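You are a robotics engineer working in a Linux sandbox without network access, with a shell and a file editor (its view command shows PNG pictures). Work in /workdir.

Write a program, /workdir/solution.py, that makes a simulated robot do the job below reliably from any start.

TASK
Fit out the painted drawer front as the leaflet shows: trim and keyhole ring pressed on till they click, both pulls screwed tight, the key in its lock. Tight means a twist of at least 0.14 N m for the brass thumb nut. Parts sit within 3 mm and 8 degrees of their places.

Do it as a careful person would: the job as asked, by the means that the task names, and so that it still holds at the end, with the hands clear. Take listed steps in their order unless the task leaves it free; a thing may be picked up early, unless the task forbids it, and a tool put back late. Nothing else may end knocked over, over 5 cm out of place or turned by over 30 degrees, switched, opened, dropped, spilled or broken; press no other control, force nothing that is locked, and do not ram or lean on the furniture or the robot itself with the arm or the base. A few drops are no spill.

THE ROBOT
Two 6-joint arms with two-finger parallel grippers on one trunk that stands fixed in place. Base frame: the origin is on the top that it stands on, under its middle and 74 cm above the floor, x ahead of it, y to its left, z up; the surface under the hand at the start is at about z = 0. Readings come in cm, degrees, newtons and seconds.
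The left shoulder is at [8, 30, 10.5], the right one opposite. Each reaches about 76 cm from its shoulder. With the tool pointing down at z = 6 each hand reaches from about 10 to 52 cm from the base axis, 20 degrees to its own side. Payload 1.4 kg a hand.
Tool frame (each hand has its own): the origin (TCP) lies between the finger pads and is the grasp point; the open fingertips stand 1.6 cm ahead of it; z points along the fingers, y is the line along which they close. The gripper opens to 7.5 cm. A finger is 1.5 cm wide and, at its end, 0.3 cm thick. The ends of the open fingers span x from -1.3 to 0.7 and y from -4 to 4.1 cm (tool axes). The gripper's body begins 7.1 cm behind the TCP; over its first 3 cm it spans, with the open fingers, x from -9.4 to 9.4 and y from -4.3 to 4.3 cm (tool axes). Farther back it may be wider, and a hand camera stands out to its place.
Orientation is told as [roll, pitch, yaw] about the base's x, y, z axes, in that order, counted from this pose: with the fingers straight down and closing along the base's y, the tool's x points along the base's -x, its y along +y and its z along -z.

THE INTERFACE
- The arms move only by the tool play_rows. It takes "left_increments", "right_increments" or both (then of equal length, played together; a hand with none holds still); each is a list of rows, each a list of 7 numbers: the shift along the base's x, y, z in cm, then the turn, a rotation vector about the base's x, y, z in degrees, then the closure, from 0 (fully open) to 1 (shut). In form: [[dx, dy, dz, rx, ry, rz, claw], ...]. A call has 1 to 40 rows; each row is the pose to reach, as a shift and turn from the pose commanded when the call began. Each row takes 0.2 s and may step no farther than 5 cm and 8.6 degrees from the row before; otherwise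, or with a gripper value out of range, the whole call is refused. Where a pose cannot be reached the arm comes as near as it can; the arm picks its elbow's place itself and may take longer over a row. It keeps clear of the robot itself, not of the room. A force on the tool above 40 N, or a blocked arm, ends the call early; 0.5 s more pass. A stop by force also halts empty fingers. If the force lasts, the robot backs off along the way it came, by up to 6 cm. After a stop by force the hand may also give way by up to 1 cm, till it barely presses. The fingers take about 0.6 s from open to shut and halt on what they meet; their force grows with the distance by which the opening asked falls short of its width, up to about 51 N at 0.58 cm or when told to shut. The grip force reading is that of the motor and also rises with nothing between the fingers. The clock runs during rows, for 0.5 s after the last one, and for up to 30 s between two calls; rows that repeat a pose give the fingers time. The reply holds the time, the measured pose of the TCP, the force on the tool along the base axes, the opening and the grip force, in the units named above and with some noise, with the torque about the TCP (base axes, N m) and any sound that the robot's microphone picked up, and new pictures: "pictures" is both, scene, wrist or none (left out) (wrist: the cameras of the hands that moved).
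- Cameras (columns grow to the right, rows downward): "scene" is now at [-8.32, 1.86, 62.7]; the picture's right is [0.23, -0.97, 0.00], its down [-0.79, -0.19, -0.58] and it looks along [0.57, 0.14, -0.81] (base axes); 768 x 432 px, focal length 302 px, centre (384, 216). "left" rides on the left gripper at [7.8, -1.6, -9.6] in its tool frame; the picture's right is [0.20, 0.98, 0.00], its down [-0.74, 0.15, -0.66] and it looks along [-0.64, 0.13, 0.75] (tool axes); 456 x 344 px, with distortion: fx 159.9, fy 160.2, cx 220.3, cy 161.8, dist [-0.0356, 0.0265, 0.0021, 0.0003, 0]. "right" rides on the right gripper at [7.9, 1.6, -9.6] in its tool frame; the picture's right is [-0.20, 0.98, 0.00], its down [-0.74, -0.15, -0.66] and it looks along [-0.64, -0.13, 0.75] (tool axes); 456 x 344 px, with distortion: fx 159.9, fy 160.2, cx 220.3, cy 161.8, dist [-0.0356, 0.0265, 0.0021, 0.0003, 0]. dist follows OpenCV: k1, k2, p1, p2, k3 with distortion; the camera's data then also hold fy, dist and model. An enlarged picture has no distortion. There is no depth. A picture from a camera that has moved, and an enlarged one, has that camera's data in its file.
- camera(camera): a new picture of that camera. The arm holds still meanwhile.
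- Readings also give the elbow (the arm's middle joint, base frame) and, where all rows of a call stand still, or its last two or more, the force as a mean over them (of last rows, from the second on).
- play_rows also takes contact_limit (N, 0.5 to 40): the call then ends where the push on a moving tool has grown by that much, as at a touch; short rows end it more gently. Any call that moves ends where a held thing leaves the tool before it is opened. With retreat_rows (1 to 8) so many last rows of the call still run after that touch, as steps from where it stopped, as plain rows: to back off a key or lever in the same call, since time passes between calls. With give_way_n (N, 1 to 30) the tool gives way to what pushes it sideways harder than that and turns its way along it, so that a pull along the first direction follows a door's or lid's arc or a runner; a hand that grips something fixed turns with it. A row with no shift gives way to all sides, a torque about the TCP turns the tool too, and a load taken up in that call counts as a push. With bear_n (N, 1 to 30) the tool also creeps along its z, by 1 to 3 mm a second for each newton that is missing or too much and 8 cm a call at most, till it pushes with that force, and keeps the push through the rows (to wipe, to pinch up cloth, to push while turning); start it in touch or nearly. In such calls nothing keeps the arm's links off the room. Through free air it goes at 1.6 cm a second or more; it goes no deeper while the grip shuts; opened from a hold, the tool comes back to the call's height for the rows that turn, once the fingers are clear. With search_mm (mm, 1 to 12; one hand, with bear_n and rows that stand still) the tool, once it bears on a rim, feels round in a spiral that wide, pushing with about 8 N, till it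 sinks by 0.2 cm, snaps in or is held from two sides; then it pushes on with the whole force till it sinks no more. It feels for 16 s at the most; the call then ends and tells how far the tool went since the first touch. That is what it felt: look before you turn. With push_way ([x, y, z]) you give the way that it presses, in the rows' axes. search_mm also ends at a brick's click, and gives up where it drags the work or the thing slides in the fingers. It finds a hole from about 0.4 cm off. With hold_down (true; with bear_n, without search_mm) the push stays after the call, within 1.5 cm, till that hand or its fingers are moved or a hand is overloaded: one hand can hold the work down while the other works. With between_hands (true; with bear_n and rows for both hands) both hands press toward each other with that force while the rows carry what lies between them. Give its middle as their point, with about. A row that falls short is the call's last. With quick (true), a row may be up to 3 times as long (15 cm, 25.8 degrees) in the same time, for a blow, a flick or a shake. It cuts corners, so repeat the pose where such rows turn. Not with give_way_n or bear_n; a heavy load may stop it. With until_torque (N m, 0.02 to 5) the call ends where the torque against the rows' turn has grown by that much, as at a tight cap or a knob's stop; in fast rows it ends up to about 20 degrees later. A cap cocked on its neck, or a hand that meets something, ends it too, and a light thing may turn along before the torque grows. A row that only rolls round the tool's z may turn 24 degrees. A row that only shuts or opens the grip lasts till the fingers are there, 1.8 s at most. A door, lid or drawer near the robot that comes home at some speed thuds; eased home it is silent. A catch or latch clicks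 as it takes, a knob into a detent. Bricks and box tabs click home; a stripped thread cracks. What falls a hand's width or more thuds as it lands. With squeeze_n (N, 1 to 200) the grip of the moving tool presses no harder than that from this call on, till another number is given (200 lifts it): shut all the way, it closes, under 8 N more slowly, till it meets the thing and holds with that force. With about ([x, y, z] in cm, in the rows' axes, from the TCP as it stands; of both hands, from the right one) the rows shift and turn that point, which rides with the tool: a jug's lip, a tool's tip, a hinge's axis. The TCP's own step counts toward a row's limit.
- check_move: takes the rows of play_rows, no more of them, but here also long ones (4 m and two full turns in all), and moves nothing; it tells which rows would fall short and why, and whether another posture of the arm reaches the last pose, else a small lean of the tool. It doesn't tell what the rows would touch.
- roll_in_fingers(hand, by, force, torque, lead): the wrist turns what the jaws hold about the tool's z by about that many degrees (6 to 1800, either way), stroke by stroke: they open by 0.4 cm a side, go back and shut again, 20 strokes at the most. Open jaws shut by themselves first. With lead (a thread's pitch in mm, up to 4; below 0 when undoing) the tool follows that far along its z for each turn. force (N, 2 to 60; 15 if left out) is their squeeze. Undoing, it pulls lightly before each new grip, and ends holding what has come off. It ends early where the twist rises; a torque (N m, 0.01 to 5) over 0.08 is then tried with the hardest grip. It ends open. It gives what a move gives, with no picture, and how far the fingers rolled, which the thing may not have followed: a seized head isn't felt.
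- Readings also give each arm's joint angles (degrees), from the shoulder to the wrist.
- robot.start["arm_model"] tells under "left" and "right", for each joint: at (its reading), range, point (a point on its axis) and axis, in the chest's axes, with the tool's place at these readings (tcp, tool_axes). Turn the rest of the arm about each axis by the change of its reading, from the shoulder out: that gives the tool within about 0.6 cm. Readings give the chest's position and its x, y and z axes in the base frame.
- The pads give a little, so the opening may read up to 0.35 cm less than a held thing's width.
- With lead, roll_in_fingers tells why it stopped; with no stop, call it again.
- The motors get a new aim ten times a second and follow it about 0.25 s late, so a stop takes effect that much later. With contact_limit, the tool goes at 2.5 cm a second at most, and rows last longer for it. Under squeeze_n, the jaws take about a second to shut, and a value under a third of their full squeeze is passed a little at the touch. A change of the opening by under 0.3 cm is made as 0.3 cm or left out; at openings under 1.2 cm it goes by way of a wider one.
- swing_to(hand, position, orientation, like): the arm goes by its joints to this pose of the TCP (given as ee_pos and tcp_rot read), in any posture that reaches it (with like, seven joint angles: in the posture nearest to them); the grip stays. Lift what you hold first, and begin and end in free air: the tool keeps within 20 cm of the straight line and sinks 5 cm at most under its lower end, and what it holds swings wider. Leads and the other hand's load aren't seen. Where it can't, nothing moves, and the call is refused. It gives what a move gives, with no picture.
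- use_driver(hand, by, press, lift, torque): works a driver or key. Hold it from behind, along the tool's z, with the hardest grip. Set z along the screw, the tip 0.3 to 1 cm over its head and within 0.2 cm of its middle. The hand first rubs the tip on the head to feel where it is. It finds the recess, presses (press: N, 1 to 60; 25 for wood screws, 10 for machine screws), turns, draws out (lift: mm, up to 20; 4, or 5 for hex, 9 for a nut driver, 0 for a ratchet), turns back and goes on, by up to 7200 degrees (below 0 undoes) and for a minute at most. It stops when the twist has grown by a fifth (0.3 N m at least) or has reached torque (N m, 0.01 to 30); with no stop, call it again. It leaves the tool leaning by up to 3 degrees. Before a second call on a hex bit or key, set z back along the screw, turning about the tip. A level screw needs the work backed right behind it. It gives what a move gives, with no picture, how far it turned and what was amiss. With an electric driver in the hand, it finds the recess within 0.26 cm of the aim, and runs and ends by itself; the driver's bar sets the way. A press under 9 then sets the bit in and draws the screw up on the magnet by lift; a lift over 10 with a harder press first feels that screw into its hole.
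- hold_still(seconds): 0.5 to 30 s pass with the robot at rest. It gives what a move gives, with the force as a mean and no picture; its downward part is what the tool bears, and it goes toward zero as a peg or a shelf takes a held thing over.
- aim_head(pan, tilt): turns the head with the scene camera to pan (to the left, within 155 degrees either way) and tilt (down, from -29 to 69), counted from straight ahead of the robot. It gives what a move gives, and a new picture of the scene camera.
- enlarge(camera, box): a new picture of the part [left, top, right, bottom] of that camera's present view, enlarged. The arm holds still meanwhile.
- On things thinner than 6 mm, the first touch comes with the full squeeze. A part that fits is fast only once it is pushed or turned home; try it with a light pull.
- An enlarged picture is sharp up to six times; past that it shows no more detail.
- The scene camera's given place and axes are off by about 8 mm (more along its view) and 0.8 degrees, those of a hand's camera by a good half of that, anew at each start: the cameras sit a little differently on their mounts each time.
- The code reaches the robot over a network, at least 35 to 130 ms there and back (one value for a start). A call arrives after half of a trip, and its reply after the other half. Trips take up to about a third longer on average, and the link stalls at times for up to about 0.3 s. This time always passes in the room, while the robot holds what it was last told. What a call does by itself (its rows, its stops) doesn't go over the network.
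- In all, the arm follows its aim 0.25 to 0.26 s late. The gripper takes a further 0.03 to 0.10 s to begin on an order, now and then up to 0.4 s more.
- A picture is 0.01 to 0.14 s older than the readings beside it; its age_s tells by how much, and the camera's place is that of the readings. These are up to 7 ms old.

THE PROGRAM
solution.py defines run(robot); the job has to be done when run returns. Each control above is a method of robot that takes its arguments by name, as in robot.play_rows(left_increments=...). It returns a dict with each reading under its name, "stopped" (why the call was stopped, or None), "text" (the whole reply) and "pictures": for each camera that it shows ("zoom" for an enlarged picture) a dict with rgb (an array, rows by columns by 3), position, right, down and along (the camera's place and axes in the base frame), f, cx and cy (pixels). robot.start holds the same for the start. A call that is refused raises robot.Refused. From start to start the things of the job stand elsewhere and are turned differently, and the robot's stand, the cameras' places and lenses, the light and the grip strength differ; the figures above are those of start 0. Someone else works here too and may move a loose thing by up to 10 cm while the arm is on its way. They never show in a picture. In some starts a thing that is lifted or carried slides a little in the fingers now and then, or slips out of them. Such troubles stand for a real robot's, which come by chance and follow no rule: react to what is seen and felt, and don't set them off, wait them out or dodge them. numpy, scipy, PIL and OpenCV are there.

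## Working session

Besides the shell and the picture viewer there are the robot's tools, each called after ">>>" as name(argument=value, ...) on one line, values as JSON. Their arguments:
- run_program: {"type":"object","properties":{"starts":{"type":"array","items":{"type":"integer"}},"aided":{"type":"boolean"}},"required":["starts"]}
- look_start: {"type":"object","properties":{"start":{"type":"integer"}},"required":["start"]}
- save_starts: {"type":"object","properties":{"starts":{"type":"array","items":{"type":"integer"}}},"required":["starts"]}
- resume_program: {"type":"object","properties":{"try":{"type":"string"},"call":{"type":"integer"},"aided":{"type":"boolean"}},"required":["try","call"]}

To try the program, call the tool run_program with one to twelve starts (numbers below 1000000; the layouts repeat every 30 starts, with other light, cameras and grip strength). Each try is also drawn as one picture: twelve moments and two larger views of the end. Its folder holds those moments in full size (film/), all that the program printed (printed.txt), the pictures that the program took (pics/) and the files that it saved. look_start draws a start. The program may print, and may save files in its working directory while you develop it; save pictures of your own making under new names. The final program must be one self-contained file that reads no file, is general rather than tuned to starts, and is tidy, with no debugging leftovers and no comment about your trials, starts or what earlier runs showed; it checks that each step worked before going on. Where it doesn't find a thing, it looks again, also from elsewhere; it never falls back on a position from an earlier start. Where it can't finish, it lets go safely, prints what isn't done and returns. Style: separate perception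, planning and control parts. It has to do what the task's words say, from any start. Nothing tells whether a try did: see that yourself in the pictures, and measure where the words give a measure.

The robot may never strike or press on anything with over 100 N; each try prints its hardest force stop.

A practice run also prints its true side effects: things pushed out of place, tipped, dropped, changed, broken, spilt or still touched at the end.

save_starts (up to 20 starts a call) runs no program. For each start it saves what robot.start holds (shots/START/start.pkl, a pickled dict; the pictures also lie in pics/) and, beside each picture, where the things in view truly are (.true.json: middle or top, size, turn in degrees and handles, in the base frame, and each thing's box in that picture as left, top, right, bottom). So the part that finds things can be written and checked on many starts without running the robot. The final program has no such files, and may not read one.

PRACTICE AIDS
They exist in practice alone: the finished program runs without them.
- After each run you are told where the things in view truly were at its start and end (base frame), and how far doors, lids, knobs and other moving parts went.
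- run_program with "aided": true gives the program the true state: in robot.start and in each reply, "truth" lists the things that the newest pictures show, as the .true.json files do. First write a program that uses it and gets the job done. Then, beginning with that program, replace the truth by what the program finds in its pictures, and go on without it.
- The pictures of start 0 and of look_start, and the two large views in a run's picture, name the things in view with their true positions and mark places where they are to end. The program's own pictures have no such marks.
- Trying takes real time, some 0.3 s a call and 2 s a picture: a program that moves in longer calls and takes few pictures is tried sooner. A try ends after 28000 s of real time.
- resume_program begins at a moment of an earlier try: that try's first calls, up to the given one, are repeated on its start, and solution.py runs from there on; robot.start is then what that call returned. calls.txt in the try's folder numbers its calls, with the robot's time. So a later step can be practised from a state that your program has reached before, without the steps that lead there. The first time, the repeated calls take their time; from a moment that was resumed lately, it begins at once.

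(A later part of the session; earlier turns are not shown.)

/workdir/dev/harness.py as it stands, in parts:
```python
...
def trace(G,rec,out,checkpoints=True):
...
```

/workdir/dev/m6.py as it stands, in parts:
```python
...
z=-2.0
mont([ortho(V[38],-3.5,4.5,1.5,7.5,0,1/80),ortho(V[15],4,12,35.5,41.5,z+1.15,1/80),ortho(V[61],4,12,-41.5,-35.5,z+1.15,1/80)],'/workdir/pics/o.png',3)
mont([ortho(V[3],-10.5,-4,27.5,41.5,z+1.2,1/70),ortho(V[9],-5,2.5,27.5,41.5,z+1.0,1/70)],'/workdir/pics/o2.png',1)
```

>>> run_program(starts=[0,1,2,3,4,5,6,11], aided=true)

```text
start 0: the program ran to its end; ended at 848 s after 912 calls; force stops 0; side effects: none; picture: runs/019_start0/film.png
truly, at the start (base frame, cm): brass back plate middle [22.0, 36.5, 2.9], turned -90.0 degrees; brass bail pull middle [28.1, 35.5, 2.2], turned -90.0 degrees; brass back plate middle [22.0, -32.5, 2.9], turned -90.0 degrees; brass bail pull middle [28.1, -31.5, 2.2], turned -90.0 degrees; drawer key middle [49.5, -36.5, 4.3], turned -90.0 degrees; long moulding middle [43.8, 2.0, 2.1], turned -90.0 degrees; short moulding middle [40.0, 31.0, 2.1], turned -90.0 degrees; left carved leaf middle [35.6, 39.8, 2.0], turned 154.0 degrees; corner rosette middle [42.9, 25.6, 2.1], turned 111.0 degrees; corner rosette middle [49.3, 33.5, 2.1], turned -90.0 degrees; brass thumb nut middle [44.5, 35.5, 2.6], turned 90.0 degrees; brass thumb nut middle [27.9, 46.6, 1.1], turned 173.0 degrees; long moulding middle [48.6, 2.0, 2.1], turned -90.0 degrees; short moulding middle [14.6, -20.5, 0.7], turned -170.0 degrees; right carved leaf middle [38.1, -38.1, 2.0], turned -33.0 degrees; corner rosette middle [44.0, -24.0, 2.1], turned 53.0 degrees
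truly, at the end (base frame, cm): brass back plate middle [22.0, 36.5, 2.9], turned -90.0 degrees; brass bail pull middle [28.1, 35.5, 2.2], turned -90.0 degrees; brass back plate middle [22.0, -32.5, 2.9], turned -90.0 degrees; brass bail pull middle [28.1, -31.5, 2.2], turned -90.0 degrees; drawer key middle [29.8, 2.2, 5.1], turned -88.0 degrees; long moulding middle [43.8, 2.0, 2.1], turned -90.0 degrees; short moulding middle [40.0, 31.0, 2.1], turned -90.0 degrees; left carved leaf middle [35.6, 39.8, 2.0], turned 154.0 degrees; corner rosette middle [42.9, 25.6, 2.1], turned 111.0 degrees; corner rosette middle [49.3, 33.5, 2.1], turned -90.0 degrees; brass thumb nut middle [44.5, 35.5, 2.6], turned 90.0 degrees; brass thumb nut middle [27.9, 46.6, 1.1], turned 173.0 degrees; long moulding middle [48.6, 2.0, 2.1], turned -90.0 degrees; short moulding middle [14.6, -20.5, 0.7], turned -170.0 degrees; right carved leaf middle [38.1, -38.1, 2.0], turned -33.0 degrees; corner rosette middle [44.0, -24.0, 2.1], turned 53.0 degrees
left: glrRR
setbacks 16 t 848 calls 912 cpu 57 rss 187

start 1: the program ran to its end; ended at 445 s after 391 calls; force stops 0; side effects: none; picture: runs/019_start1/film.png
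truly, at the start (base frame, cm): brass back plate middle [22.0, 51.5, 2.9], turned -90.0 degrees; brass bail pull middle [28.1, 50.5, 2.2], turned -90.0 degrees; brass back plate middle [22.0, -17.5, 2.9], turned -90.0 degrees; brass bail pull middle [28.1, -16.5, 2.2], turned -90.0 degrees; drawer key middle [49.5, -21.5, 4.3], turned -90.0 degrees; long moulding middle [43.8, 17.0, 2.1], turned -90.0 degrees; short moulding middle [40.0, 46.0, 2.1], turned -90.0 degrees; left carved leaf middle [37.3, 55.5, 2.0], turned -90.0 degrees; corner rosette middle [48.5, 42.0, 2.1], turned -90.0 degrees; corner rosette middle [49.3, 48.5, 2.1], turned -90.0 degrees; brass thumb nut middle [52.8, 43.6, 1.2], turned -164.0 degrees; brass thumb nut middle [49.7, 62.6, 1.0], turned 36.0 degrees; long moulding middle [48.6, 17.0, 2.1], turned -90.0 degrees; short moulding middle [40.0, -12.0, 2.1], turned -90.0 degrees; right carved leaf middle [37.3, -21.5, 2.0], turned -90.0 degrees; corner rosette middle [50.3, -11.1, 2.1], turned -79.0 degrees
truly, at the end (base frame, cm): brass back plate middle [30.8, 30.4, 4.1], turned -90.0 degrees; brass bail pull middle [28.7, 30.4, 4.2], turned -90.0 degrees; brass back plate middle [30.8, 3.5, 4.1], turned -90.0 degrees; brass bail pull middle [28.7, 3.6, 4.2], turned -90.0 degrees; drawer key middle [49.5, -21.5, 4.3], turned -90.0 degrees; long moulding middle [43.8, 17.0, 2.1], turned -90.0 degrees; short moulding middle [40.0, 46.0, 2.1], turned -90.0 degrees; left carved leaf middle [37.3, 55.5, 2.0], turned -90.0 degrees; corner rosette middle [48.5, 42.0, 2.1], turned -90.0 degrees; corner rosette middle [49.3, 48.5, 2.1], turned -90.0 degrees; brass thumb nut middle [52.8, 43.6, 1.2], turned -164.0 degrees; brass thumb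 nut middle [49.7, 62.6, 1.0], turned 36.0 degrees; long moulding middle [48.6, 17.0, 2.1], turned -90.0 degrees; short moulding middle [40.0, -12.0, 2.1], turned -90.0 degrees; right carved leaf middle [37.3, -21.5, 2.0], turned -90.0 degrees; corner rosette middle [50.3, -11.1, 2.1], turned -79.0 degrees
solution.py:535: RuntimeWarning: invalid value encountered in scalar divide
  options += [(part.quality * (part.evidence / thing[0].evidence) ** 2 * 0.7 ** doubts, index, part) for part in thing]
left: 
setbacks 1 t 445 calls 391 cpu 41 rss 226

start 2: the program ran to its end; ended at 853 s after 1063 calls; force stops 0; side effects: none; picture: runs/019_start2/film.png
truly, at the start (base frame, cm): brass back plate middle [17.0, 41.5, 2.9], turned -90.0 degrees; brass bail pull middle [23.1, 40.5, 2.2], turned -90.0 degrees; brass back plate middle [17.0, -27.5, 2.9], turned -90.0 degrees; brass bail pull middle [23.1, -26.5, 2.2], turned -90.0 degrees; drawer key middle [44.5, -31.5, 4.3], turned -90.0 degrees; long moulding middle [38.8, 7.0, 2.1], turned -90.0 degrees; short moulding middle [35.0, 36.0, 2.1], turned -90.0 degrees; left carved leaf middle [32.3, 45.5, 2.0], turned -90.0 degrees; corner rosette middle [43.5, 32.0, 2.1], turned -90.0 degrees; corner rosette middle [44.3, 38.5, 2.1], turned -90.0 degrees; brass thumb nut middle [38.8, 51.6, 1.1], turned 3.0 degrees; brass thumb nut middle [37.8, 32.5, 2.6], turned -104.0 degrees; long moulding middle [43.6, 7.0, 2.1], turned -90.0 degrees; short moulding middle [35.0, -22.0, 2.1], turned -90.0 degrees; right carved leaf middle [32.2, -33.2, 2.0], turned -52.0 degrees; corner rosette middle [46.0, -19.4, 2.1], turned -6.0 degrees
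truly, at the end (base frame, cm): brass back plate middle [17.0, 41.5, 2.9], turned -90.0 degrees; brass bail pull middle [23.1, 40.5, 2.2], turned -90.0 degrees; brass back plate middle [17.0, -27.5, 2.9], turned -90.0 degrees; brass bail pull middle [23.1, -26.5, 2.2], turned -90.0 degrees; drawer key middle [44.5, -31.5, 4.3], turned -90.0 degrees; long moulding middle [31.3, 7.0, 4.1], turned -90.0 degrees; short moulding middle [24.2, 29.1, 4.1], turned -90.0 degrees; left carved leaf middle [32.3, 45.5, 2.0], turned -90.0 degrees; corner rosette middle [36.7, 31.7, 2.1], turned 148.0 degrees; corner rosette middle [44.4, 38.2, 2.1], turned -90.0 degrees; brass thumb nut middle [38.8, 51.6, 1.1], turned 3.0 degrees; brass thumb nut middle [33.9, 40.8, 2.6], turned -106.0 degrees; long moulding middle [17.1, 7.0, 4.1], turned -90.0 degrees; short moulding middle [24.2, -15.1, 4.1], turned -90.0 degrees; right carved leaf middle [32.2, -33.2, 2.0], turned -52.0 degrees; corner rosette middle [46.0, -19.4, 2.1], turned -6.0 degrees
left: RRRR
setbacks 18 t 853 calls 1063 cpu 68 rss 208

start 3: the program ran to its end; ended at 400 s after 341 calls; force stops 0; side effects: none; picture: runs/019_start3/film.png
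truly, at the start (base frame, cm): brass back plate middle [22.0, 46.5, 2.9], turned -90.0 degrees; brass bail pull middle [28.1, 45.5, 2.2], turned -90.0 degrees; brass back plate middle [22.0, -22.5, 2.9], turned -90.0 degrees; brass bail pull middle [28.1, -21.5, 2.2], turned -90.0 degrees; drawer key middle [49.5, -26.5, 4.3], turned -90.0 degrees; long moulding middle [43.8, 12.0, 2.1], turned -90.0 degrees; short moulding middle [40.0, 41.0, 2.1], turned -90.0 degrees; left carved leaf middle [37.3, 50.5, 2.0], turned -90.0 degrees; corner rosette middle [47.6, 36.5, 2.1], turned -162.0 degrees; corner rosette middle [41.5, 36.3, 2.1], turned 171.0 degrees; brass thumb nut middle [38.0, 44.6, 2.6], turned -82.0 degrees; brass thumb nut middle [44.3, 55.2, 1.2], turned -101.0 degrees; long moulding middle [48.6, 12.0, 2.1], turned -90.0 degrees; short moulding middle [40.0, -17.0, 2.1], turned -90.0 degrees; right carved leaf middle [38.1, -24.6, 2.0], turned 75.0 degrees; corner rosette middle [50.6, -13.6, 2.1], turned -74.0 degrees
truly, at the end (base frame, cm): brass back plate middle [22.0, 46.5, 2.9], turned -90.0 degrees; brass bail pull middle [28.7, 25.5, 4.0], turned -90.0 degrees; brass back plate middle [30.9, -1.5, 4.1], turned -90.0 degrees; brass bail pull middle [28.6, -1.6, 4.2], turned -90.0 degrees; drawer key middle [49.5, -26.5, 4.3], turned -90.0 degrees; long moulding middle [43.8, 12.0, 2.1], turned -90.0 degrees; short moulding middle [40.0, 41.0, 2.1], turned -90.0 degrees; left carved leaf middle [37.3, 50.5, 2.0], turned -90.0 degrees; corner rosette middle [47.6, 36.5, 2.1], turned -162.0 degrees; corner rosette middle [41.5, 36.3, 2.1], turned 171.0 degrees; brass thumb nut middle [43.1, 48.1, 2.6], turned -96.0 degrees; brass thumb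 nut middle [44.3, 55.2, 1.2], turned -101.0 degrees; long moulding middle [48.6, 12.0, 2.1], turned -90.0 degrees; short moulding middle [40.0, -17.0, 2.1], turned -90.0 degrees; right carved leaf middle [38.1, -24.6, 2.0], turned 75.0 degrees; corner rosette middle [50.6, -13.6, 2.1], turned -74.0 degrees
solution.py:535: RuntimeWarning: invalid value encountered in scalar divide
  options += [(part.quality * (part.evidence / thing[0].evidence) ** 2 * 0.7 ** doubts, index, part) for part in thing]
left: 
setbacks 4 t 400 calls 341 cpu 31 rss 200

start 4: the program ran to its end; ended at 1128 s after 1172 calls; force stops 0; side effects: none; picture: runs/019_start4/film.png
truly, at the start (base frame, cm): brass back plate middle [22.0, 56.5, 2.9], turned -90.0 degrees; brass bail pull middle [28.1, 55.5, 2.2], turned -90.0 degrees; brass back plate middle [22.0, -12.5, 2.9], turned -90.0 degrees; brass bail pull middle [28.1, -11.5, 2.2], turned -90.0 degrees; drawer key middle [49.5, -16.5, 4.3], turned -90.0 degrees; long moulding middle [43.8, 22.0, 2.1], turned -90.0 degrees; short moulding middle [40.0, 51.0, 2.1], turned -90.0 degrees; left carved leaf middle [37.3, 60.5, 2.0], turned -90.0 degrees; corner rosette middle [48.5, 47.0, 2.1], turned -90.0 degrees; corner rosette middle [49.3, 53.5, 2.1], turned -90.0 degrees; brass thumb nut middle [44.5, 55.5, 2.6], turned 90.0 degrees; brass thumb nut middle [46.8, 67.0, 0.9], turned -121.0 degrees; long moulding middle [48.6, 22.0, 2.1], turned -90.0 degrees; short moulding middle [40.0, -7.0, 2.1], turned -90.0 degrees; right carved leaf middle [36.0, -15.3, 2.0], turned 103.0 degrees; corner rosette middle [49.5, -2.6, 2.1], turned -157.0 degrees
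truly, at the end (base frame, cm): brass back plate middle [22.0, 56.5, 2.9], turned -90.0 degrees; brass bail pull middle [28.1, 55.5, 2.2], turned -90.0 degrees; brass back plate middle [22.0, -12.5, 2.9], turned -90.0 degrees; brass bail pull middle [28.1, -11.5, 2.2], turned -90.0 degrees; drawer key middle [32.2, 21.5, 3.7], turned -51.0 degrees; long moulding middle [43.8, 22.0, 2.1], turned -90.0 degrees; short moulding middle [40.0, 51.0, 2.1], turned -90.0 degrees; left carved leaf middle [29.8, 26.5, 4.1], turned -90.0 degrees; corner rosette middle [48.5, 47.0, 2.1], turned -90.0 degrees; corner rosette middle [49.3, 53.5, 2.1], turned -90.0 degrees; brass thumb nut middle [44.5, 55.5, 2.6], turned 90.0 degrees; brass thumb nut middle [46.8, 67.0, 0.9], turned -121.0 degrees; long moulding middle [48.6, 22.0, 2.1], turned -90.0 degrees; short moulding middle [40.0, -7.0, 2.1], turned -90.0 degrees; right carved leaf middle [29.8, 17.6, 4.1], turned -90.0 degrees; corner rosette middle [49.5, -2.6, 2.1], turned -157.0 degrees
left: gKPB
setbacks 18 t 1128 calls 1172 cpu 117 rss 231

start 5: the program ran to its end; ended at 1277 s after 574 calls; force stops 0; side effects: none; picture: runs/019_start5/film.png
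truly, at the start (base frame, cm): brass back plate middle [22.0, 16.5, 2.9], turned -90.0 degrees; brass bail pull middle [28.1, 15.5, 2.2], turned -90.0 degrees; brass back plate middle [22.0, -52.5, 2.9], turned -90.0 degrees; brass bail pull middle [28.1, -51.5, 2.2], turned -90.0 degrees; drawer key middle [49.5, -56.5, 4.3], turned -90.0 degrees; long moulding middle [43.8, -18.0, 2.1], turned -90.0 degrees; short moulding middle [40.0, 11.0, 2.1], turned -90.0 degrees; left carved leaf middle [37.3, 20.5, 2.0], turned -90.0 degrees; corner rosette middle [48.5, 7.0, 2.1], turned -90.0 degrees; corner rosette middle [49.3, 13.5, 2.1], turned -90.0 degrees; brass thumb nut middle [54.1, 26.6, 1.1], turned -164.0 degrees; brass thumb nut middle [29.8, 25.4, 1.2], turned 51.0 degrees; long moulding middle [48.6, -18.0, 2.1], turned -90.0 degrees; short moulding middle [15.4, -54.7, 1.4], turned 146.0 degrees; right carved leaf middle [37.8, -58.4, 2.0], turned 29.0 degrees; corner rosette middle [48.5, -43.0, 2.1], turned -90.0 degrees
truly, at the end (base frame, cm): brass back plate middle [30.6, -4.6, 4.1], turned -91.0 degrees; brass bail pull middle [28.4, -4.7, 4.2], turned -92.0 degrees; brass back plate middle [30.5, -31.8, 4.1], turned -91.0 degrees; brass bail pull middle [28.4, -31.8, 4.2], turned -91.0 degrees; drawer key middle [49.0, -56.8, 4.3], turned -90.0 degrees; long moulding middle [43.6, -18.2, 2.1], turned -90.0 degrees; short moulding middle [39.9, 10.8, 2.1], turned -90.0 degrees; left carved leaf middle [37.3, 20.4, 2.0], turned -90.0 degrees; corner rosette middle [48.4, 6.8, 2.1], turned -90.0 degrees; corner rosette middle [49.3, 13.3, 2.1], turned -90.0 degrees; brass thumb nut middle [54.1, 26.6, 1.1], turned -164.0 degrees; brass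 thumb nut middle [30.6, -1.5, 5.7], turned 32.0 degrees; long moulding middle [48.4, -18.2, 2.1], turned -90.0 degrees; short moulding middle [14.1, -53.9, 0.8], turned 127.0 degrees; right carved leaf middle [37.4, -58.5, 2.0], turned 29.0 degrees; corner rosette middle [48.2, -43.2, 2.1], turned -90.0 degrees
left: N
setbacks 2 t 1277 calls 574 cpu 53 rss 219

start 6: the program ran to its end; ended at 695 s after 738 calls; force stops 0; side effects: none; picture: runs/019_start6/film.png
truly, at the start (base frame, cm): brass back plate middle [22.0, 56.5, 2.9], turned -90.0 degrees; brass bail pull middle [28.1, 55.5, 2.2], turned -90.0 degrees; brass back plate middle [22.0, -12.5, 2.9], turned -90.0 degrees; brass bail pull middle [28.1, -11.5, 2.2], turned -90.0 degrees; drawer key middle [49.5, -16.5, 4.3], turned -90.0 degrees; long moulding middle [43.8, 22.0, 2.1], turned -90.0 degrees; short moulding middle [40.0, 51.0, 2.1], turned -90.0 degrees; left carved leaf middle [37.3, 60.5, 2.0], turned -90.0 degrees; corner rosette middle [48.5, 47.0, 2.1], turned -90.0 degrees; corner rosette middle [49.3, 53.5, 2.1], turned -90.0 degrees; brass thumb nut middle [49.1, 65.2, 1.2], turned 153.0 degrees; brass thumb nut middle [41.1, 46.7, 2.6], turned 164.0 degrees; long moulding middle [48.6, 22.0, 2.1], turned -90.0 degrees; short moulding middle [40.0, -7.0, 2.1], turned -90.0 degrees; right carved leaf middle [37.3, -16.5, 2.0], turned -90.0 degrees; corner rosette middle [43.8, -2.4, 2.1], turned -42.0 degrees
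truly, at the end (base frame, cm): brass back plate middle [22.0, 56.5, 2.9], turned -90.0 degrees; brass bail pull middle [28.1, 55.5, 2.2], turned -90.0 degrees; brass back plate middle [30.8, 8.3, 4.1], turned -90.0 degrees; brass bail pull middle [28.7, 8.3, 4.2], turned -90.0 degrees; drawer key middle [47.9, -13.9, 1.7], turned -84.0 degrees; long moulding middle [43.8, 22.0, 2.1], turned -90.0 degrees; short moulding middle [40.0, 51.0, 2.1], turned -90.0 degrees; left carved leaf middle [29.7, 26.4, 4.1], turned -90.0 degrees; corner rosette middle [48.5, 47.0, 2.1], turned -90.0 degrees; corner rosette middle [49.3, 53.5, 2.1], turned -90.0 degrees; brass thumb nut middle [49.1, 65.2, 1.2], turned 153.0 degrees; brass thumb nut middle [41.1, 46.7, 2.6], turned 164.0 degrees; long moulding middle [48.6, 22.0, 2.1], turned -90.0 degrees; short moulding middle [40.0, -7.0, 2.1], turned -90.0 degrees; right carved leaf middle [29.7, 17.5, 4.1], turned -90.0 degrees; corner rosette middle [43.8, -2.4, 2.1], turned -42.0 degrees
left: K
setbacks 5 t 695 calls 738 cpu 73 rss 230

start 11: the program ran to its end; ended at 942 s after 998 calls; force stops 2, the hardest at 44 N; side effects: none; picture: runs/019_start11/film.png
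truly, at the start (base frame, cm): brass back plate middle [22.0, 51.5, 2.9], turned -90.0 degrees; brass bail pull middle [28.1, 50.5, 2.2], turned -90.0 degrees; brass back plate middle [22.0, -17.5, 2.9], turned -90.0 degrees; brass bail pull middle [28.1, -16.5, 2.2], turned -90.0 degrees; drawer key middle [49.5, -21.5, 4.3], turned -90.0 degrees; long moulding middle [43.8, 17.0, 2.1], turned -90.0 degrees; short moulding middle [40.0, 46.0, 2.1], turned -90.0 degrees; left carved leaf middle [37.3, 55.5, 2.0], turned -90.0 degrees; corner rosette middle [56.1, 42.8, 0.7], turned 139.0 degrees; corner rosette middle [49.3, 48.5, 2.1], turned -90.0 degrees; brass thumb nut middle [56.8, 60.1, 0.9], turned -91.0 degrees; brass thumb nut middle [44.3, 60.3, 1.2], turned -10.0 degrees; long moulding middle [48.6, 17.0, 2.1], turned -90.0 degrees; short moulding middle [38.9, -11.8, 2.1], turned 67.0 degrees; right carved leaf middle [36.8, -22.9, 2.0], turned 153.0 degrees; corner rosette middle [48.0, -6.6, 2.1], turned 125.0 degrees
truly, at the end (base frame, cm): brass back plate middle [22.0, 51.5, 2.9], turned -90.0 degrees; brass bail pull middle [28.1, 50.5, 2.2], turned -90.0 degrees; brass back plate middle [22.0, -17.5, 2.9], turned -90.0 degrees; brass bail pull middle [28.1, -16.5, 2.2], turned -90.0 degrees; drawer key middle [49.5, -21.5, 4.3], turned -90.0 degrees; long moulding middle [43.8, 17.0, 2.1], turned -90.0 degrees; short moulding middle [40.0, 46.0, 2.1], turned -90.0 degrees; left carved leaf middle [37.3, 55.5, 2.0], turned -90.0 degrees; corner rosette middle [52.6, 20.3, 1.5], turned -73.0 degrees; corner rosette middle [36.3, 39.1, 4.1], turned 45.0 degrees; brass thumb nut middle [56.8, 60.1, 0.9], turned -91.0 degrees; brass thumb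 nut middle [44.3, 60.3, 1.2], turned -10.0 degrees; long moulding middle [48.5, 17.0, 2.1], turned -90.0 degrees; short moulding middle [38.9, -11.8, 2.1], turned 67.0 degrees; right carved leaf middle [36.8, -22.9, 2.0], turned 153.0 degrees; corner rosette middle [36.2, -5.1, 4.1], turned -45.0 degrees
left: RRgK
setbacks 22 t 942 calls 998 cpu 107 rss 211
```

```bash
cd /workdir; for s in 0 1 2 3 4 5 6 11; do echo "--- $s"; grep -E 'SETBACK|=====|UNFIN|Traceback' runs/019_start$s/trace.txt | awk '{$2="";print}' | cut -c1-70 | sed 's/SETBACK the//; s/cpu.*//' | tr '\n' ';' | cut -c1-1300; echo; done
```

```text
--- 0
0  0 ===== keyhole ring ;52  78  keyhole ring can't be lined up with its place;102  146  keyhole ring can't be lined up with its place;151  214  keyhole ring can't be lined up with its place;198  276  keyhole ring can't be lined up with its place;245  340  keyhole ring can't be lined up with its place;293  405  keyhole ring can't be lined up with its place;343  469  keyhole ring can't be lined up with its place;392  535  keyhole ring can't be lined up with its place;440  602  keyhole ring can't be lined up with its place;489  671  keyhole ring can't be lined up with its place;539  732  keyhole ring can't be lined up with its place;589  794  keyhole ring can't be lined up with its place;639  854  keyhole ring can't be lined up with its place;687  911  keyhole ring can't be lined up with its place;687  911 UNFINISHED a keyhole ring couldn't be fitted;687  911 ===== key ;768  1243  key doesn't go on;844  1423  key can't be lined up with its place;901  1535 ===== left leaf ;901  1535 UNFINISHED the trial ends here;901  1535 ===== right leaf ;901  1535 UNFINISHED the trial ends here;901  1535 ===== rosette ;901  1535 UNFINISHED the trial ends here;901  1535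 ===== rosette ;901  1535 UNFINISHED the trial ends here;

--- 1
0  1 ===== back plate ;49  86 ===== back plate ;146  204 ===== bail ;182  248 ===== bail ;212  291 ===== thumb nut ;212  292  thumb nut can't be taken where it lies;295  588 ===== thumb nut ;

--- 2
0  1 ===== long moulding ;50  97 ===== long moulding ;92  180 ===== short moulding ;165  367 ===== short moulding ;202  434 ===== rosette ;240  485  rosette can't be lined up with its place;286  546  rosette can't be lined up with its place;332  608  rosette can't be lined up with its place;381  669  rosette can't be lined up with its place;430  732  rosette can't be lined up with its place;476  797  rosette can't be lined up with its place;524  855  rosette can't be lined up with its place;571  911  rosette can't be lined up with its place;619  966  rosette can't be lined up with its place;665  1020  rosette can't be lined up with its place;714  1074  rosette can't be lined up with its place;762  1120  rosette can't be lined up with its place;811  1177  rosette can't be lined up with its place;859  1230  rosette can't be lined up with its place;859  1230 UNFINISHED a rosette couldn't be fitted;859  1230 ===== rosette ;901  1280  rosette can't be lined up with its place;950  1351  rosette can't be lined up with its place;1000  1415  rosette can't be lined up with its place;1050  1488  rosette can't be lined up with its place;1060  1512 UNFINISHED the trial ends here;1060  1512 ===== rosette ;1060  1512 UNFINISHED the trial ends here;1060  1512 ===== rosette ;1060  1512 UNFINISHED

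--- 3
0  1 ===== back plate ;52  89 ===== bail ;105  161  bail doesn't sit in its place;145  220  bail doesn't sit in its place;158  237 SETBACK stopped in row 3 (left hand): the held thing left the;200  290 ===== thumb nut ;208  303  thumb nut isn't where it was seen;275  597 ===== thumb nut ;

--- 4
0  0 ===== right leaf ;62  126 ===== left leaf ;128  239 ===== keyhole ring ;141  255  fingers have missed the keyhole ring;153  269  keyhole ring has moved;169  285  fingers have missed the keyhole ring;179  295  keyhole ring isn't where it was seen;220  338  keyhole ring isn't where it was seen;436  567  keyhole ring can't be lined up with its place;486  640  keyhole ring can't be lined up with its place;540  713  keyhole ring can't be lined up with its place;593  782  keyhole ring can't be lined up with its place;645  846  keyhole ring can't be lined up with its place;671  882  keyhole ring isn't where it was seen;695  901  fingers have missed the keyhole ring;736  938  keyhole ring can't be lined up with its place;785  990  keyhole ring can't be lined up with its place;785  990 UNFINISHED a keyhole ring couldn't be fitted;785  990 ===== key ;830  1162  key doesn't sit in its place;841  1200  key isn't where it was seen;962  1331  key isn't where it was seen;1072  1431  key isn't where it was seen;1171  1522 UNFINISHED the trial ends here;1171  1522 ===== back plate ;1171  1522 UNFINISHED the trial ends here;1171  1522 ===== bail ;1171  1522 UNFINISHED the trial ends here;

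--- 5
0  0 ===== back plate ;48  90 ===== back plate ;101  155  back plate isn't where it was seen;157  233 ===== bail ;197  289 ===== bail ;233  339 ===== thumb nut ;311  778 ===== thumb nut ;570  5471  thumb nut doesn't get tight;573  5489 UNFINISHED the trial ends here;

--- 6
0  1 ===== back plate ;45  90 ===== bail ;87  149 ===== thumb nut ;168  503 ===== right leaf ;201  591 ===== left leaf ;299  824 ===== keyhole ring ;346  934 ===== key ;387  992  key can't be lined up with its place;408  1048  key isn't where it was seen;518  1135  key isn't where it was seen;625  1227  key isn't where it was seen;732  1317  key isn't where it was seen;734  1318 UNFINISHED no key is to be found;

--- 11
0  0 ===== rosette ;17  48 SETBACK stopped in row 4 (left hand): the arm was blocked (hand;26  70 SETBACK stopped in row 6 (left hand): the force on the tool pas;35  92 SETBACK stopped in row 5 (left hand): the force on the tool pas;40  105  rosette can't be taken where it lies;93  295 ===== rosette ;140  387 ===== rosette ;181  442  rosette can't be lined up with its place;231  513  rosette can't be lined up with its place;281  578  rosette can't be lined up with its place;331  649  rosette can't be lined up with its place;378  711  rosette can't be lined up with its place;426  769  rosette can't be lined up with its place;474  827  rosette can't be lined up with its place;522  879  rosette can't be lined up with its place;570  932  rosette can't be lined up with its place;621  989  rosette can't be lined up with its place;672  1043  rosette can't be lined up with its place;723  1094  rosette can't be lined up with its place;773  1143  rosette can't be lined up with its place;821  1202  rosette can't be lined up with its place;821  1202 UNFINISHED a rosette couldn't be fitted;821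  1202 ===== rosette ;859  1332  rosette isn't where it was seen;874  1346  rosette isn't where it was seen;922  1403  rosette can't be lined up with its place;987  1499  rosette can't be lined up with i
```

```bash
cd /workdir && grep -v '^       ' runs/019_start0/trace.txt | cut -c1-200 | sed -n 6,62p
```

```text
   7      6    19 survey: 
   7      6    19 plan keyhole ring [20.35 38.52 -1.99] y-130 t1 q0.93 left cost 3.3 take [20.18 38.41 -0.27] y35 l8 -> seat [0.4 0.  0. ] y-45 t0 [0.27 0.13 1.72] y-45 l8 0.1s
   8     16    25  travel left [ 1.41 14.6   9.19] y-20 l11 miss [-0.12  0.07  0.33] 10s
   9     16    27 calibrate left [ 8.09 -1.97 -9.94] m0.93
  10     16    28   look loc[ 0.06  0.49 -0.25 -0.86  0.86  0.98] m0.95
  11     20    30  travel left [20.33 38.3   4.65] y35 l8 miss [ 0.16 -0.11 -0.07] 4s
  13     20    32   measure loc[ 0.73 -0.84  0.42 -0.4  -0.2   0.08] m0.98 -> keyhole ring [20.22 38.39 -1.83] y-130 t0 q0.92 d [-0.13 -0.13  0.15  0.18  0.65 -0.58]
  13     20    32 plan keyhole ring [20.22 38.39 -1.83] y-130 t0 q0.92 left cost 2.2 take [20.21 38.33 -0.18] y80 l0 -> seat [0.4 0.  0. ] y-45 t0 [0.36 0.04 1.65] y-45 l0 0.1s
  14     23    34  travel left [19.93 38.43  4.35] y80 l1 miss [-0.27  0.06 -0.46] 3s
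  16     23    36   measure loc[ 0.11  0.23 -0.32 -0.31 -0.41 -0.09] m0.96 -> keyhole ring [20.26 38.63 -2.14] y-127 t0 q0.91 d [ 0.04  0.24 -0.31 -0.28 -0.05  3.  ]
  16     23    36 plan keyhole ring [20.26 38.63 -2.  ] y-127 t0 q0.91 left cost 1.5 take [20.25 38.58 -0.35] y83 l0 -> seat [0.4 0.  0. ] y-45 t0 [0.36 0.04 1.65] y-45 l0 0.1s
  19     24    39   measure loc[-0.06 -0.02 -0.   -0.06  0.07 -0.04] m0.95 -> keyhole ring [20.25 38.61 -2.08] y-127 t0 q0.88 d [-0.01 -0.02 -0.08 -0.13 -0.27  0.88]
  21     27    41   set_gap 0.00 [20.29 38.63 -0.44] y84 l0 F[-0.8  0.6  0. ] M[ 0.02 -0.02 -0.01] gap2.44 g51.3 s[-0.11 -0.03 -0.11]
  24     28    44   watch loc[ 0.06  0.05 -0.02  0.07 -0.05  0.31] m0.98 dH [ 0.06 -0.    0.    0.25  0.01  0.12] m0.97
  26     38    56  travel left [5.27 3.73 5.46] y-163 l5 miss [4.81 3.93 1.78] 9s
  28     38    57   watch loc[-0.14  0.24 -0.15  0.85 -0.2   0.11] m0.91 dH [ 0.   -0.01 -0.01 -0.27 -0.21  0.25] m0.93 err [ 4.95  3.86  3.7  -4.21 -3.11 32.22]
  31     39    60   watch loc[ 0.01 -0.02 -0.02  0.01 -0.02  0.01] m0.91 dH [ 0.01 -0.   -0.01  0.07  0.08 -0.23] m0.94 err [ 4.64  3.56  3.64 -3.99 -3.17 31.23]
  34     40    62   watch loc[-0.01  0.01 -0.02  0.02  0.05  0.  ] m0.91 dH [-0.01  0.01  0.    0.03  0.06 -0.09] m0.95 err [ 4.29  3.34  3.49 -3.68 -3.03 30.42]
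  37     41    65   watch loc[ 0.03  0.01  0.03 -0.01 -0.02  0.03] m0.89 dH [ 0.    0.    0.    0.06  0.01 -0.05] m0.96 err [ 4.    3.06  3.46 -3.6  -3.02 29.76]
  40     43    67   watch loc[-0.03 -0.03 -0.05  0.01  0.08 -0.  ] m0.89 dH [-0.   -0.01 -0.01  0.07  0.03 -0.17] m0.96 err [ 3.67  2.83  3.38 -3.4  -2.82 28.91]
  43     44    70   watch loc[ 0.01  0.02  0.02  0.01 -0.03  0.04] m0.89 dH [ 0.    0.02  0.01 -0.03  0.01  0.13] m0.96 err [ 3.38  2.56  3.37 -3.11 -3.17 28.21]
  46     45    73   watch loc[ 0.01  0.01  0.01  0.   -0.03 -0.04] m0.89 dH [-0.    0.   -0.01  0.05  0.06 -0.05] m0.96 err [ 2.98  2.39  3.17 -2.78 -3.09 27.49]
  49     46    76   watch loc[-0.01  0.03 -0.02  0.07  0.02 -0.  ] m0.89 dH [-0.    0.   -0.01  0.06  0.02  0.03] m0.97 err [ 2.78  2.17  3.17 -2.73 -3.08 26.98]
  52     48    78   watch loc[ 0.02  0.   -0.01  0.01 -0.02  0.03] m0.88 dH [ 0.01 -0.01  0.01 -0.2   0.02  0.19] m0.97 err [ 2.5   2.01  3.1  -2.58 -3.28 26.43]
  52     48    78 SETBACK the keyhole ring can't be lined up with its place
  52     48    78 PRINT Setback: the keyhole ring can't be lined up with its place
  52     48    78 BACK OFF left F[ 1.   0.5 -0.1] M[ 0.02  0.03 -0.06] gap2.44 g50.9 s[0. 0. 0.]
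  54     57    90  travel left [20.5  38.52  3.22] y83 l1 miss [ 0.11 -0.05  0.55] 8s
  56     57    91   watch loc[ 0.02 -0.07  0.02 -0.13 -0.07 -0.02] m0.99 dH [ 0.    0.    0.   -0.13  0.02 -0.21] m0.98 err [ 0.3  -0.25  3.66 -0.85 -0.31 -0.84]
  60     62    97   set_gap 3.24 [20.18 38.68 -0.37] y84 l1 F[ 0.6  0.1 -1.5] M[ 0.    0.02 -0.01] gap3.22 g0.0 s[ 0.02 -0.03 -0.01]
  61     63    98 plan keyhole ring [20.25 38.61 -1.99] y-127 t0 q1.00 left cost 1.6 take [20.23 38.56 -0.34] y83 l0 -> seat [0.4 0.  0. ] y-45 t0 [0.36 0.04 1.65] y-45 l0 0.1s
  62     64    99  travel left [20.36 38.65  5.14] y84 l1 miss [0.12 0.08 0.48] 1s
  64     64   100   measure loc[ 0.01  0.09  0.01  0.04 -0.09  0.23] m0.97 -> keyhole ring [20.27 38.57 -2.12] y-126 t0 q0.93 d [ 0.03 -0.04 -0.12  0.27  0.38  0.7 ]
  64     64   100 plan keyhole ring [20.27 38.57 -1.99] y-126 t0 q0.93 left cost 1.6 take [20.27 38.52 -0.34] y84 l0 -> seat [0.4 0.  0. ] y-45 t0 [0.36 0.04 1.65] y-45 l0 0.1s
  67     66   102   measure loc[-0.01  0.06  0.03  0.05  0.    0.1 ] m0.97 -> keyhole ring [20.27 38.58 -2.08] y-126 t0 q0.88 d [ 0.    0.01 -0.09  0.11 -0.04 -0.13]
  71     70   109   set_gap 0.00 [20.2  38.48 -0.54] y84 l0 F[-0.7 -0.8 -0.6] M[ 0.01 -0.01 -0.07] gap2.44 g51.4 s[-0.02 -0.    0.01]
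  74     71   112   watch loc[ 0.06  0.04 -0.09  0.04 -0.01  0.2 ] m0.98 dH [-0.03  0.13 -0.06 -0.   -0.05 -0.14] m0.96
  76     81   123  travel left [5.44 3.88 5.54] y-162 l5 miss [4.76 4.16 1.86] 10s
  78     81   124   watch loc[-0.02  0.13 -0.03  0.42 -0.12  0.02] m0.91 dH [ 0.01 -0.01 -0.   -0.24 -0.1  -0.03] m0.94 err [ 4.98  3.8   3.93 -4.65 -2.75 32.23]
  81     82   127   watch loc[ 0.    0.03 -0.01  0.03  0.01  0.03] m0.91 dH [ 0.01  0.01  0.02 -0.08 -0.19  0.06] m0.95 err [ 4.72  3.52  3.92 -4.69 -2.93 31.58]
  84     84   130   watch loc[-0.   -0.01  0.   -0.   -0.   -0.02] m0.90 dH [-0.01 -0.01 -0.01 -0.07  0.04  0.15] m0.93 err [ 4.35  3.26  3.8  -4.6  -2.74 31.04]
  87     85   132   watch loc[-0.01 -0.   -0.03  0.01  0.05  0.03] m0.89 dH [-0.01 -0.   -0.02  0.21  0.4   0.05] m0.95 err [ 4.05  3.13  3.59 -4.01 -2.71 30.46]
  90     86   135   watch loc[ 0.02 -0.01  0.01 -0.01 -0.03 -0.02] m0.89 dH [ 0.02  0.    0.02  0.02 -0.09  0.22] m0.95 err [ 3.76  2.81  3.63 -3.93 -3.02 29.91]
  93     87   138   watch loc[-0.03 -0.03 -0.02 -0.01  0.03 -0.07] m0.89 dH [-0.01  0.   -0.01  0.03  0.01 -0.04] m0.96 err [ 3.43  2.6   3.55 -3.54 -3.16 29.04]
  96     88   141   watch loc[ 0.03  0.06  0.03  0.09 -0.06  0.08] m0.90 dH [ 0.01  0.02  0.01  0.04 -0.    0.24] m0.97 err [ 3.3   2.46  3.58 -3.45 -3.34 28.88]
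  99     90   144   watch loc[-0.   -0.    0.    0.01 -0.    0.03] m0.89 dH [-0.01 -0.02 -0.02 -0.07  0.07 -0.07] m0.97 err [ 2.91  2.07  3.49 -3.21 -3.37 27.92]
 102     91   146   watch loc[ 0.01  0.    0.01  0.01 -0.03 -0.01] m0.87 dH [-0.    0.   -0.01 -0.06  0.08 -0.17] m0.97 err [ 2.58  1.98  3.39 -2.86 -3.08 27.24]
 102     91   146 SETBACK the keyhole ring can't be lined up with its place
 102     91   146 PRINT Setback: the keyhole ring can't be lined up with its place
 102     91   146 BACK OFF left F[-0.3  0.8 -0.7] M[-0.02 -0.03  0.03] gap2.44 g51.3 s[0. 0. 0.]
 104    100   158  travel left [20.45 38.28  3.08] y84 l1 miss [0.05 0.01 0.5 ] 8s
 106    100   159   watch loc[ 0.06 -0.04  0.01 -0.02 -0.11 -0.05] m0.99 dH [-0.   -0.01  0.02 -0.14  0.08  0.22] m0.97 err [ 0.28 -0.18  3.62 -0.76 -0.62 -0.21]
 110    105   166   set_gap 3.24 [20.23 38.42 -0.36] y84 l1 F[-0.1 -0.2 -1. ] M[ 0.01  0.02 -0.01] gap3.25 g0.0 s[-0.07 -0.01 -0.07]
 111    106   167 plan keyhole ring [20.27 38.58 -1.99] y-126 t0 q1.00 left cost 1.6 take [20.27 38.53 -0.34] y84 l0 -> seat [0.4 0.  0. ] y-45 t0 [0.36 0.04 1.65] y-45 l0 0.1s
 112    107   167  travel left [20.19 38.47  4.89] y84 l0 miss [-0.09 -0.06  0.23] 1s
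 114    107   169   measure loc[ 0.04 -0.05  0.05 -0.04 -0.14 -0.04] m0.97 -> keyhole ring [20.26 38.61 -2.13] y-124 t0 q0.93 d [-0.02  0.02 -0.13 -0.14 -0.01  1.71]
 114    107   169 plan keyhole ring [20.26 38.61 -2.  ] y-124 t0 q0.93 left cost 1.6 take [20.26 38.55 -0.35] y86 l0 -> seat [0.4 0.  0. ] y-45 t0 [0.36 0.04 1.65] y-45 l0 0.1s
```

```bash
cd /workdir && cat > dev/tr.sh <<'E'
#!/bin/bash
# tr.sh run_start from to [width]: the trace between two calls
awk -v a=$2 -v b=$3 '$1+0>=a && $1+0<=b && $1 ~ /^[0-9]+$/ && $4!="PRINT"' /workdir/runs/${1/_/_start}/trace.txt | awk '{$2="";$3="";print}' | sed 's/\[ /[/g; s/ \]/]/g; s/0\.\([0-9]\)/.\1/g; s/stopped in row//' | cut -c1-${4:-170}
E
chmod +x dev/tr.sh; dev/tr.sh 019_0 687 901 | awk 'NR<=34 || NR>=66' | head -75
```

```text
687   watch loc[-.06 -.01 -.02 -.04 .14 .02] m.91 dH [-.01 -.01 0. -.07 .05 .16] m.91 err [5.25 4.23 3.56 -3.93 -3.3 47.9]
687   SETBACK the keyhole ring can't be lined up with its place
687   UNFINISHED a keyhole ring couldn't be fitted
687   ===== key cpu 42 rss 187
687   plan key [2.3 -38.5 -2.] y0 t0 q.72 right cost 3.9 take [2.3 -38.31 3.63] y-90 l8 -> seat [.4 0. -1.2] y180 t0 [.4 -.19 4.43] y90 l8 .1s
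688   travel left [-3.62 47.41 17.13] y47 l23 miss [.1 -.09 .06] 7s
689   travel right [1.37 -14.47 9.05] y20 l10 miss [-.16 .07 .19] 4s
690   calibrate right [7.82 1.43 -1.51] m.77
691   look loc[-.21 .51 -.12 -.26 -1.13 1.55] m.94
692   travel right [2.38 -38.19 8.56] y-91 l8 miss [.1 .12 -.08] 4s
694   measure loc[-.78 -.55 -.11 .74 .48 -.08] m.94 -> key [2.33 -38.44 -1.92] y0 t0 q.82 d [.03 .06 .08 -.17 -.05 .02]
694   plan key [2.33 -38.44 -1.92] y0 t0 q.82 right cost 2.8 take [2.33 -38.24 3.71] y-90 l8 -> seat [.4 0. -1.2] y180 t0 [.4 -.19 4.43] y90 l8 .0s
697   measure loc[-.06 -.29 -0. .1 -.04 -.37] m.94 -> key [2.07 -38.34 -1.8] y-3 t3 q.61 d [-.27 .1 .12 -.13 2.58 -2.62]
702   set_gap .00 [2.39 -38.22 3.98] y-90 l8 F[-1.1 -.2 -.1] M[.02 0. -.02] gap.42 g51.4 s[.04 .02 -.16]
705   watch loc[-.06 -.03 -.04 .11 .13 -.01] m.95 dH [.08 -.15 .04 -.09 .13 -.53] m.70
706   travel right [.51 -.29 8.29] y91 l7 miss [.11 -.07 -.42] 6s
708   watch loc[.21 .28 0. .04 -.66 .14] m.95 dH [-.02 -.01 .03 .1 .25 .16] m.55 err [.47 .21 3.65 -.45 -1.02 .31]
711   watch loc[-.07 .08 -.02 -.09 -.31 .32] m.92 dH [-.01 -.03 .02 .13 0. .1] m.56 err [-.17 -0. 2.34 .06 -.11 .59]
714   watch loc[-.06 .04 .04 .08 .04 .04] m.94 dH [-.03 -.09 .19 1.11 .2 -.38] m.59 err [-.09 .02 2.81 1.5 -.01 -.06]
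717   watch loc[.11 -.07 0. .07 .03 -.23] m.94 dH [.02 -.01 -.01 -.14 -.12 .05] m.53 err [.18 .03 2.5 .4 -.16 -.43]
720   watch loc[.02 0. .01 .05 .01 -0.] m.93 dH [-.02 0. .01 .02 .23 -.08] m.56 err [.03 -.02 2.44 .03 .19 -.23]
721   sink [-.07 .06 2.39 .32 0. -.27] F[1.6 .4 5.9] M[-.04 .01 .03] gap.42 g51.0 s[.07 -.02 -.99]
722   wriggle [-.1 -.04 -.06 .56 -.77 .3] F[-2.4 -2.4 3.5] M[.01 .04 -.03] gap.42 g5.4 s[.16 .01 -1.22]
724   watch loc[.02 .02 .06 0. -.2 .09] m.93 dH [-.01 .02 -.04 -.26 .13 .03] m.59 err [.03 .02 2.37 .67 -.82 .15]
725   FEEL [-.02 -.01 -.03 .34 -.88 -.75] F[-3.1 -2.6 6.] M[0. -.02 .01] gap.42 g5.8 s[-0. -0. -.86] {'stopped': None}
727   watch loc[-.07 .02 .06 .04 .03 .07] m.93 dH [-.05 -.02 .03 -.01 .45 .27] m.56 err [.04 .02 2.41 1.06 -1.24 -.21]
731   watch loc[-.04 .04 .03 -.04 -.18 .12] m.93 dH [.01 -0. -0. .14 -.16 .19] m.60 err [.06 .04 2.41 .29 -.26 .53]
734   watch loc[.02 0. -.04 .01 .02 -.03] m.93 dH [-0. -.01 .02 .17 .03 .07] m.63 err [.06 .03 2.43 .25 -.13 .59]
735   sink [-.04 .1 2.37 .32 -.2 .07] F[0. 1.1 13.] M[.05 .03 .03] gap.42 g51.2 s[.06 -.05 -.97]
736   wriggle [-.07 -.08 .02 .59 -.38 -.26] F[-1.8 -.9 1.3] M[.02 -.02 .03] gap.42 g51.0 s[.13 .01 -1.29]
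738   watch loc[.01 .01 .04 .06 -.09 .04] m.93 dH [-.01 .01 -.02 -.14 .1 -.1] m.54 err [.06 .06 2.39 .93 -.57 -.24]
739   FEEL [-.15 .06 .04 -.1 .01 -.52] F[-.1 -.7 8.5] M[.03 .01 -.03] gap.42 g51.4 s[-0. -0. -1.21] {'stopped': None}
741   watch loc[.04 -.03 .01 -.01 -.04 -.08] m.94 dH [.04 .05 -.07 -.56 -.15 .11] m.57 err [.07 .1 2.32 .35 -.79 -.67]
745   watch loc[.02 .02 -.14 -.1 0. -.01] m.92 dH [.05 .12 -0. 1.53 -.7 .1] m.61 err [-.08 -.06 1.3 .05 .1 .34]
814   wriggle [0. -.06 -.03 .59 -.29 -.09] F[-.5 -.9 3.5] M[.05 .02 -.01] gap.42 g5.6 s[.15 -.06 -.98]
816   watch loc[.08 -.04 .05 .06 -.08 -.08] m.94 dH [-0. .01 -0. -.05 .08 .11] m.64 err [.09 .06 2.14 1.07 -.74 .04]
817   FEEL [-.16 .11 -.06 1.01 -1.01 -1.43] F[-1.1 -1.8 8.9] M[-.01 .04 -.04] gap.42 g51.1 s[-0. -0. -1.27] {'stopped': None}
819   watch loc[.07 -.07 .06 .02 -.08 -.11] m.94 dH [-.04 0. -.01 -0. .3 .35] m.65 err [.16 .17 2.13 2.14 -1.54 -1.09]
823   watch loc[-.02 .1 0. .1 -.09 .05] m.94 dH [0. .02 -.02 -.17 .02 -.05] m.69 err [.17 .19 2.11 .01 -.09 .43]
826   watch loc[-.01 0. -.02 -.03 -0. .05] m.95 dH [-0. -.02 .02 .14 -0. .06] m.67 err [.16 .16 2.14 .01 .04 .45]
829   watch loc[.02 0. -.02 -.01 -.02 .03] m.94 dH [0. 0. -0. .07 .03 -.07] m.68 err [.14 .16 2.14 .25 -.03 .2]
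832   watch loc[.04 -.02 -.02 .01 0. -.08] m.94 dH [.02 -.01 .01 .11 -.13 .09] m.68 err [.11 .12 2.15 .25 -.13 0.]
835   watch loc[-.01 .01 -.02 .04 .08 -.05] m.94 dH [-.04 -.3 .01 -3.85 .32 .16] m.57 err [-.18 -.54 2.12 -4.31 .67 .05]
838   watch loc[-.04 .04 0. -.11 -.17 .19] m.94 dH [0. 0. .01 .16 -.05 .15] m.64 err [-.19 -.54 2.12 -1.91 .32 -.05]
841   watch loc[-.05 .06 .01 .01 -.07 .12] m.94 dH [.02 .17 -.04 1.45 -.22 -.29] m.64 err [-.46 -.07 2.13 1.14 .42 -.13]
844   watch loc[-.03 .02 0. .02 .03 -0.] m.95 dH [.04 .29 -.13 3.52 -.38 -.57] m.64 err [-.13 .52 2.5 4.46 -.04 -.69]
844   SETBACK the key can't be lined up with its place
844   BACK OFF right F[-.6 -.2 -1.3] M[0. .02 .01] gap.42 g51.0 s[0. 0. 0.]
846   travel right [2.3 -37.6 7.09] y-89 l14 miss [.07 .13 .04] 6s
848   watch loc[-.15 .04 .02 .17 .27 -.01] m.93 dH [0. .19 .14 2.33 -.07 .39] m.72 err [.02 .41 3.06 2.73 -1.88 .39]
853   set_gap 1.22 [2.39 -37.63 3.99] y-89 l17 F[-1.3 .2 -.4] M[-.02 -.01 .02] gap1.2 g.0 s[-0. .03 .01]
854   plan key [2.28 -38.3 -1.72] y1 t1 q1.00 right cost 4.2 take [2.38 -37.9 3.87] y-89 l16 -> seat [.4 0. -1.2] y180 t0 [.4 -.32 4.4] y90 l15 .0s
855   travel right [2.46 -37.89 8.83] y-91 l17 miss [.07 .01 -.07] 1s
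857   measure loc[-.1 .03 -.09 .03 .3 0.] m.87 -> key [2.3 -37.98 -1.45] y1 t3 q.79 d [.02 .31 .27 -.89 1.33 .01]
857   plan key [2.3 -37.98 -1.45] y1 t3 q.79 right cost 11.5 take [2.51 -37.82 4.14] y1 l13 -> seat [.4 0. -1.2] y0 t0 [.38 0. 4.4] y0 l15 .8s
858   travel right [2.48 -37.95 9.42] y1 l13 miss [-.15 -.07 .23] 6s
860   measure loc[-.06 -.1 .12 .29 -.18 .14] m.90 -> key [2.12 -38.46 -1.72] y1 t3 q.81 d [-.18 -.48 -.27 -.09 .12 .38]
860   plan key [2.12 -38.46 -1.72] y1 t3 q.81 right cost 11.0 take [2.34 -38.29 3.87] y1 l13 -> seat [.4 0. -1.2] y0 t0 [.38 0. 4.4] y0 l15 .7s
863   measure loc[.04 .1 .04 .12 -.19 .24] m.90 -> key [2.12 -38.47 -1.78] y1 t3 q.86 d [.01 -0. -.06 -.01 -.05 -.01]
867   set_gap .00 [2.35 -38.39 4.03] y1 l13 F[-1.5 -.2 -.3] M[.01 -.04 .01] gap2.24 g51.1 s[-.01 .04 -.05]
870   watch loc[.06 .07 -.04 -.07 -.09 .14] m.96 dH [.01 -.04 .08 .55 -.06 -.11] m.84
871   travel right [.51 -.17 8.34] y0 l15 miss [.12 -.07 -.26] 4s
873   watch loc[.11 -.05 -.02 .08 .33 .03] m.92 dH [1.05 -.14 -.44 -.69 -9.41 .21] m.59 err [1.23 -.43 3.29 -.99 -8.66 .43]
876   watch loc[-.04 .08 .04 .04 -.1 .24] m.87 dH [-.94 .13 .52 .77 9.67 -.18] m.84 err [-.92 .24 3.25 1.05 8.54 -.48]
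879   watch loc[.11 -.09 -.03 .04 .25 -.11] m.90 dH [.08 -0. -.15 .3 1.11 .17] m.64 err [.04 -.08 1.89 .31 2.48 .02]
882   watch loc[.02 -.01 .01 0. .03 -.01] m.91 dH [.02 -.01 -.02 .1 .29 -.8] m.65 err [-.01 -.11 2.17 -.41 .3 -.54]
885   watch loc[.01 .01 -.02 -.06 .01 -.02] m.90 dH [0. 0. 0. 0. 0. 0.] m.43 err [.03 -.02 2.45 .12 -.32 -.43]
886   sink [.08 .05 1.74 .14 -.36 -.19] F[.2 .7 0.] M[.02 .01 0.] gap2.24 g51.3 s[-.05 -.02 -.34]
887   wriggle [-.08 0. -.53 -.1 -.21 .37] F[-.6 -1.6 -1.1] M[-.05 .01 .01] gap2.24 g51.2 s[.02 -.03 -.11]
889   watch loc[.01 .03 .01 .02 .01 .1] m.91 dH [.05 -.02 .04 -.44 -1.31 -.13] m.64 err [.09 -0. 1.28 -.34 -1.84 .09]
896   press 22 clicked False [.16 .06 -.7] F[-2.8 -3.3 21.] M[-.19 .03 -.03] gap2.24 g51.0 s[-.22 -.14 -5.08]
898   set_gap 3.20 [.35 .23 4.62] y2 l18 F[-1.3 -.3 -.7] M[-.02 -.04 -.01] gap3.25 g.1 s[-.01 -.02 .12]
901   measure loc[.06 -.04 -.01 .01 .19 .06] m.88 -> key [.15 -.06 -1.] y1 t7 q.74 d [-.25 -.06 .2 -4.2 5.07 1.43]
901   ===== left leaf cpu 57 rss 187
901   UNFINISHED the trial ends here
```

```bash
cd /workdir && cat > dev/tr.sh <<'E'
#!/bin/bash
# tr.sh run_start from to [width]: the trace between two calls
awk -v a=$2 -v b=$3 '$1+0>=a && $1+0<=b && $1 ~ /^[0-9]+$/ && $4!="PRINT"' /workdir/runs/${1/_/_start}/trace.txt | awk '{$2="";$3="";print}' | sed -E 's/\[ /[/g; s/ \]/]/g; s/([^0-9])0\.([0-9])/\1.\2/g; s/-?0\.([] ])/0\1/g; s/stopped in row//; s/  +/ /g' | cut -c1-${4:-170}
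E
cat > dev/pics.py <<'E'
import sys,cv2,numpy as np,glob
# pics.py run_start width cols call call ...
r=sys.argv[1].replace('_','_start'); w=int(sys.argv[2]); cols=int(sys.argv[3]); ims=[]
for c in sys.argv[4:]:
    rr=r
    if ':' in c: rr,c=c.split(':'); rr=rr.replace('_','_start')
    im=cv2.imread(glob.glob(f'/workdir/runs/{rr}/pics/{int(c):03d}_*.png')[0]); im=cv2.resize(im,(w,int(w*.755)),interpolation=cv2.INTER_AREA)
    cv2.putText(im,c,(4,16),0,.55,(255,255,255),2); ims.append(im)
while len(ims)%cols: ims.append(0*ims[0])
cv2.imwrite('/workdir/pics/o.png',np.vstack([np.hstack(ims[i:i+cols]) for i in range(0,len(ims),cols)]))
E
python3 dev/pics.py 019_0 450 3 697 705 720 724 885 901
```

```text
Traceback (most recent call last):
  File "/workdir/dev/pics.py", line 7, in <module>
    im=cv2.imread(glob.glob(f'/workdir/runs/{rr}/pics/{int(c):03d}_*.png')[0]); im=cv2.resize(im,(w,int(w*.755)),interpolation=cv2.INTER_AREA)
                  ~~~~~~~~~~~~~~~~~~~~~~~~~~~~~~~~~~~~~~~~~~~~~~~~~~~~~~~~^^^
IndexError: list index out of range
```

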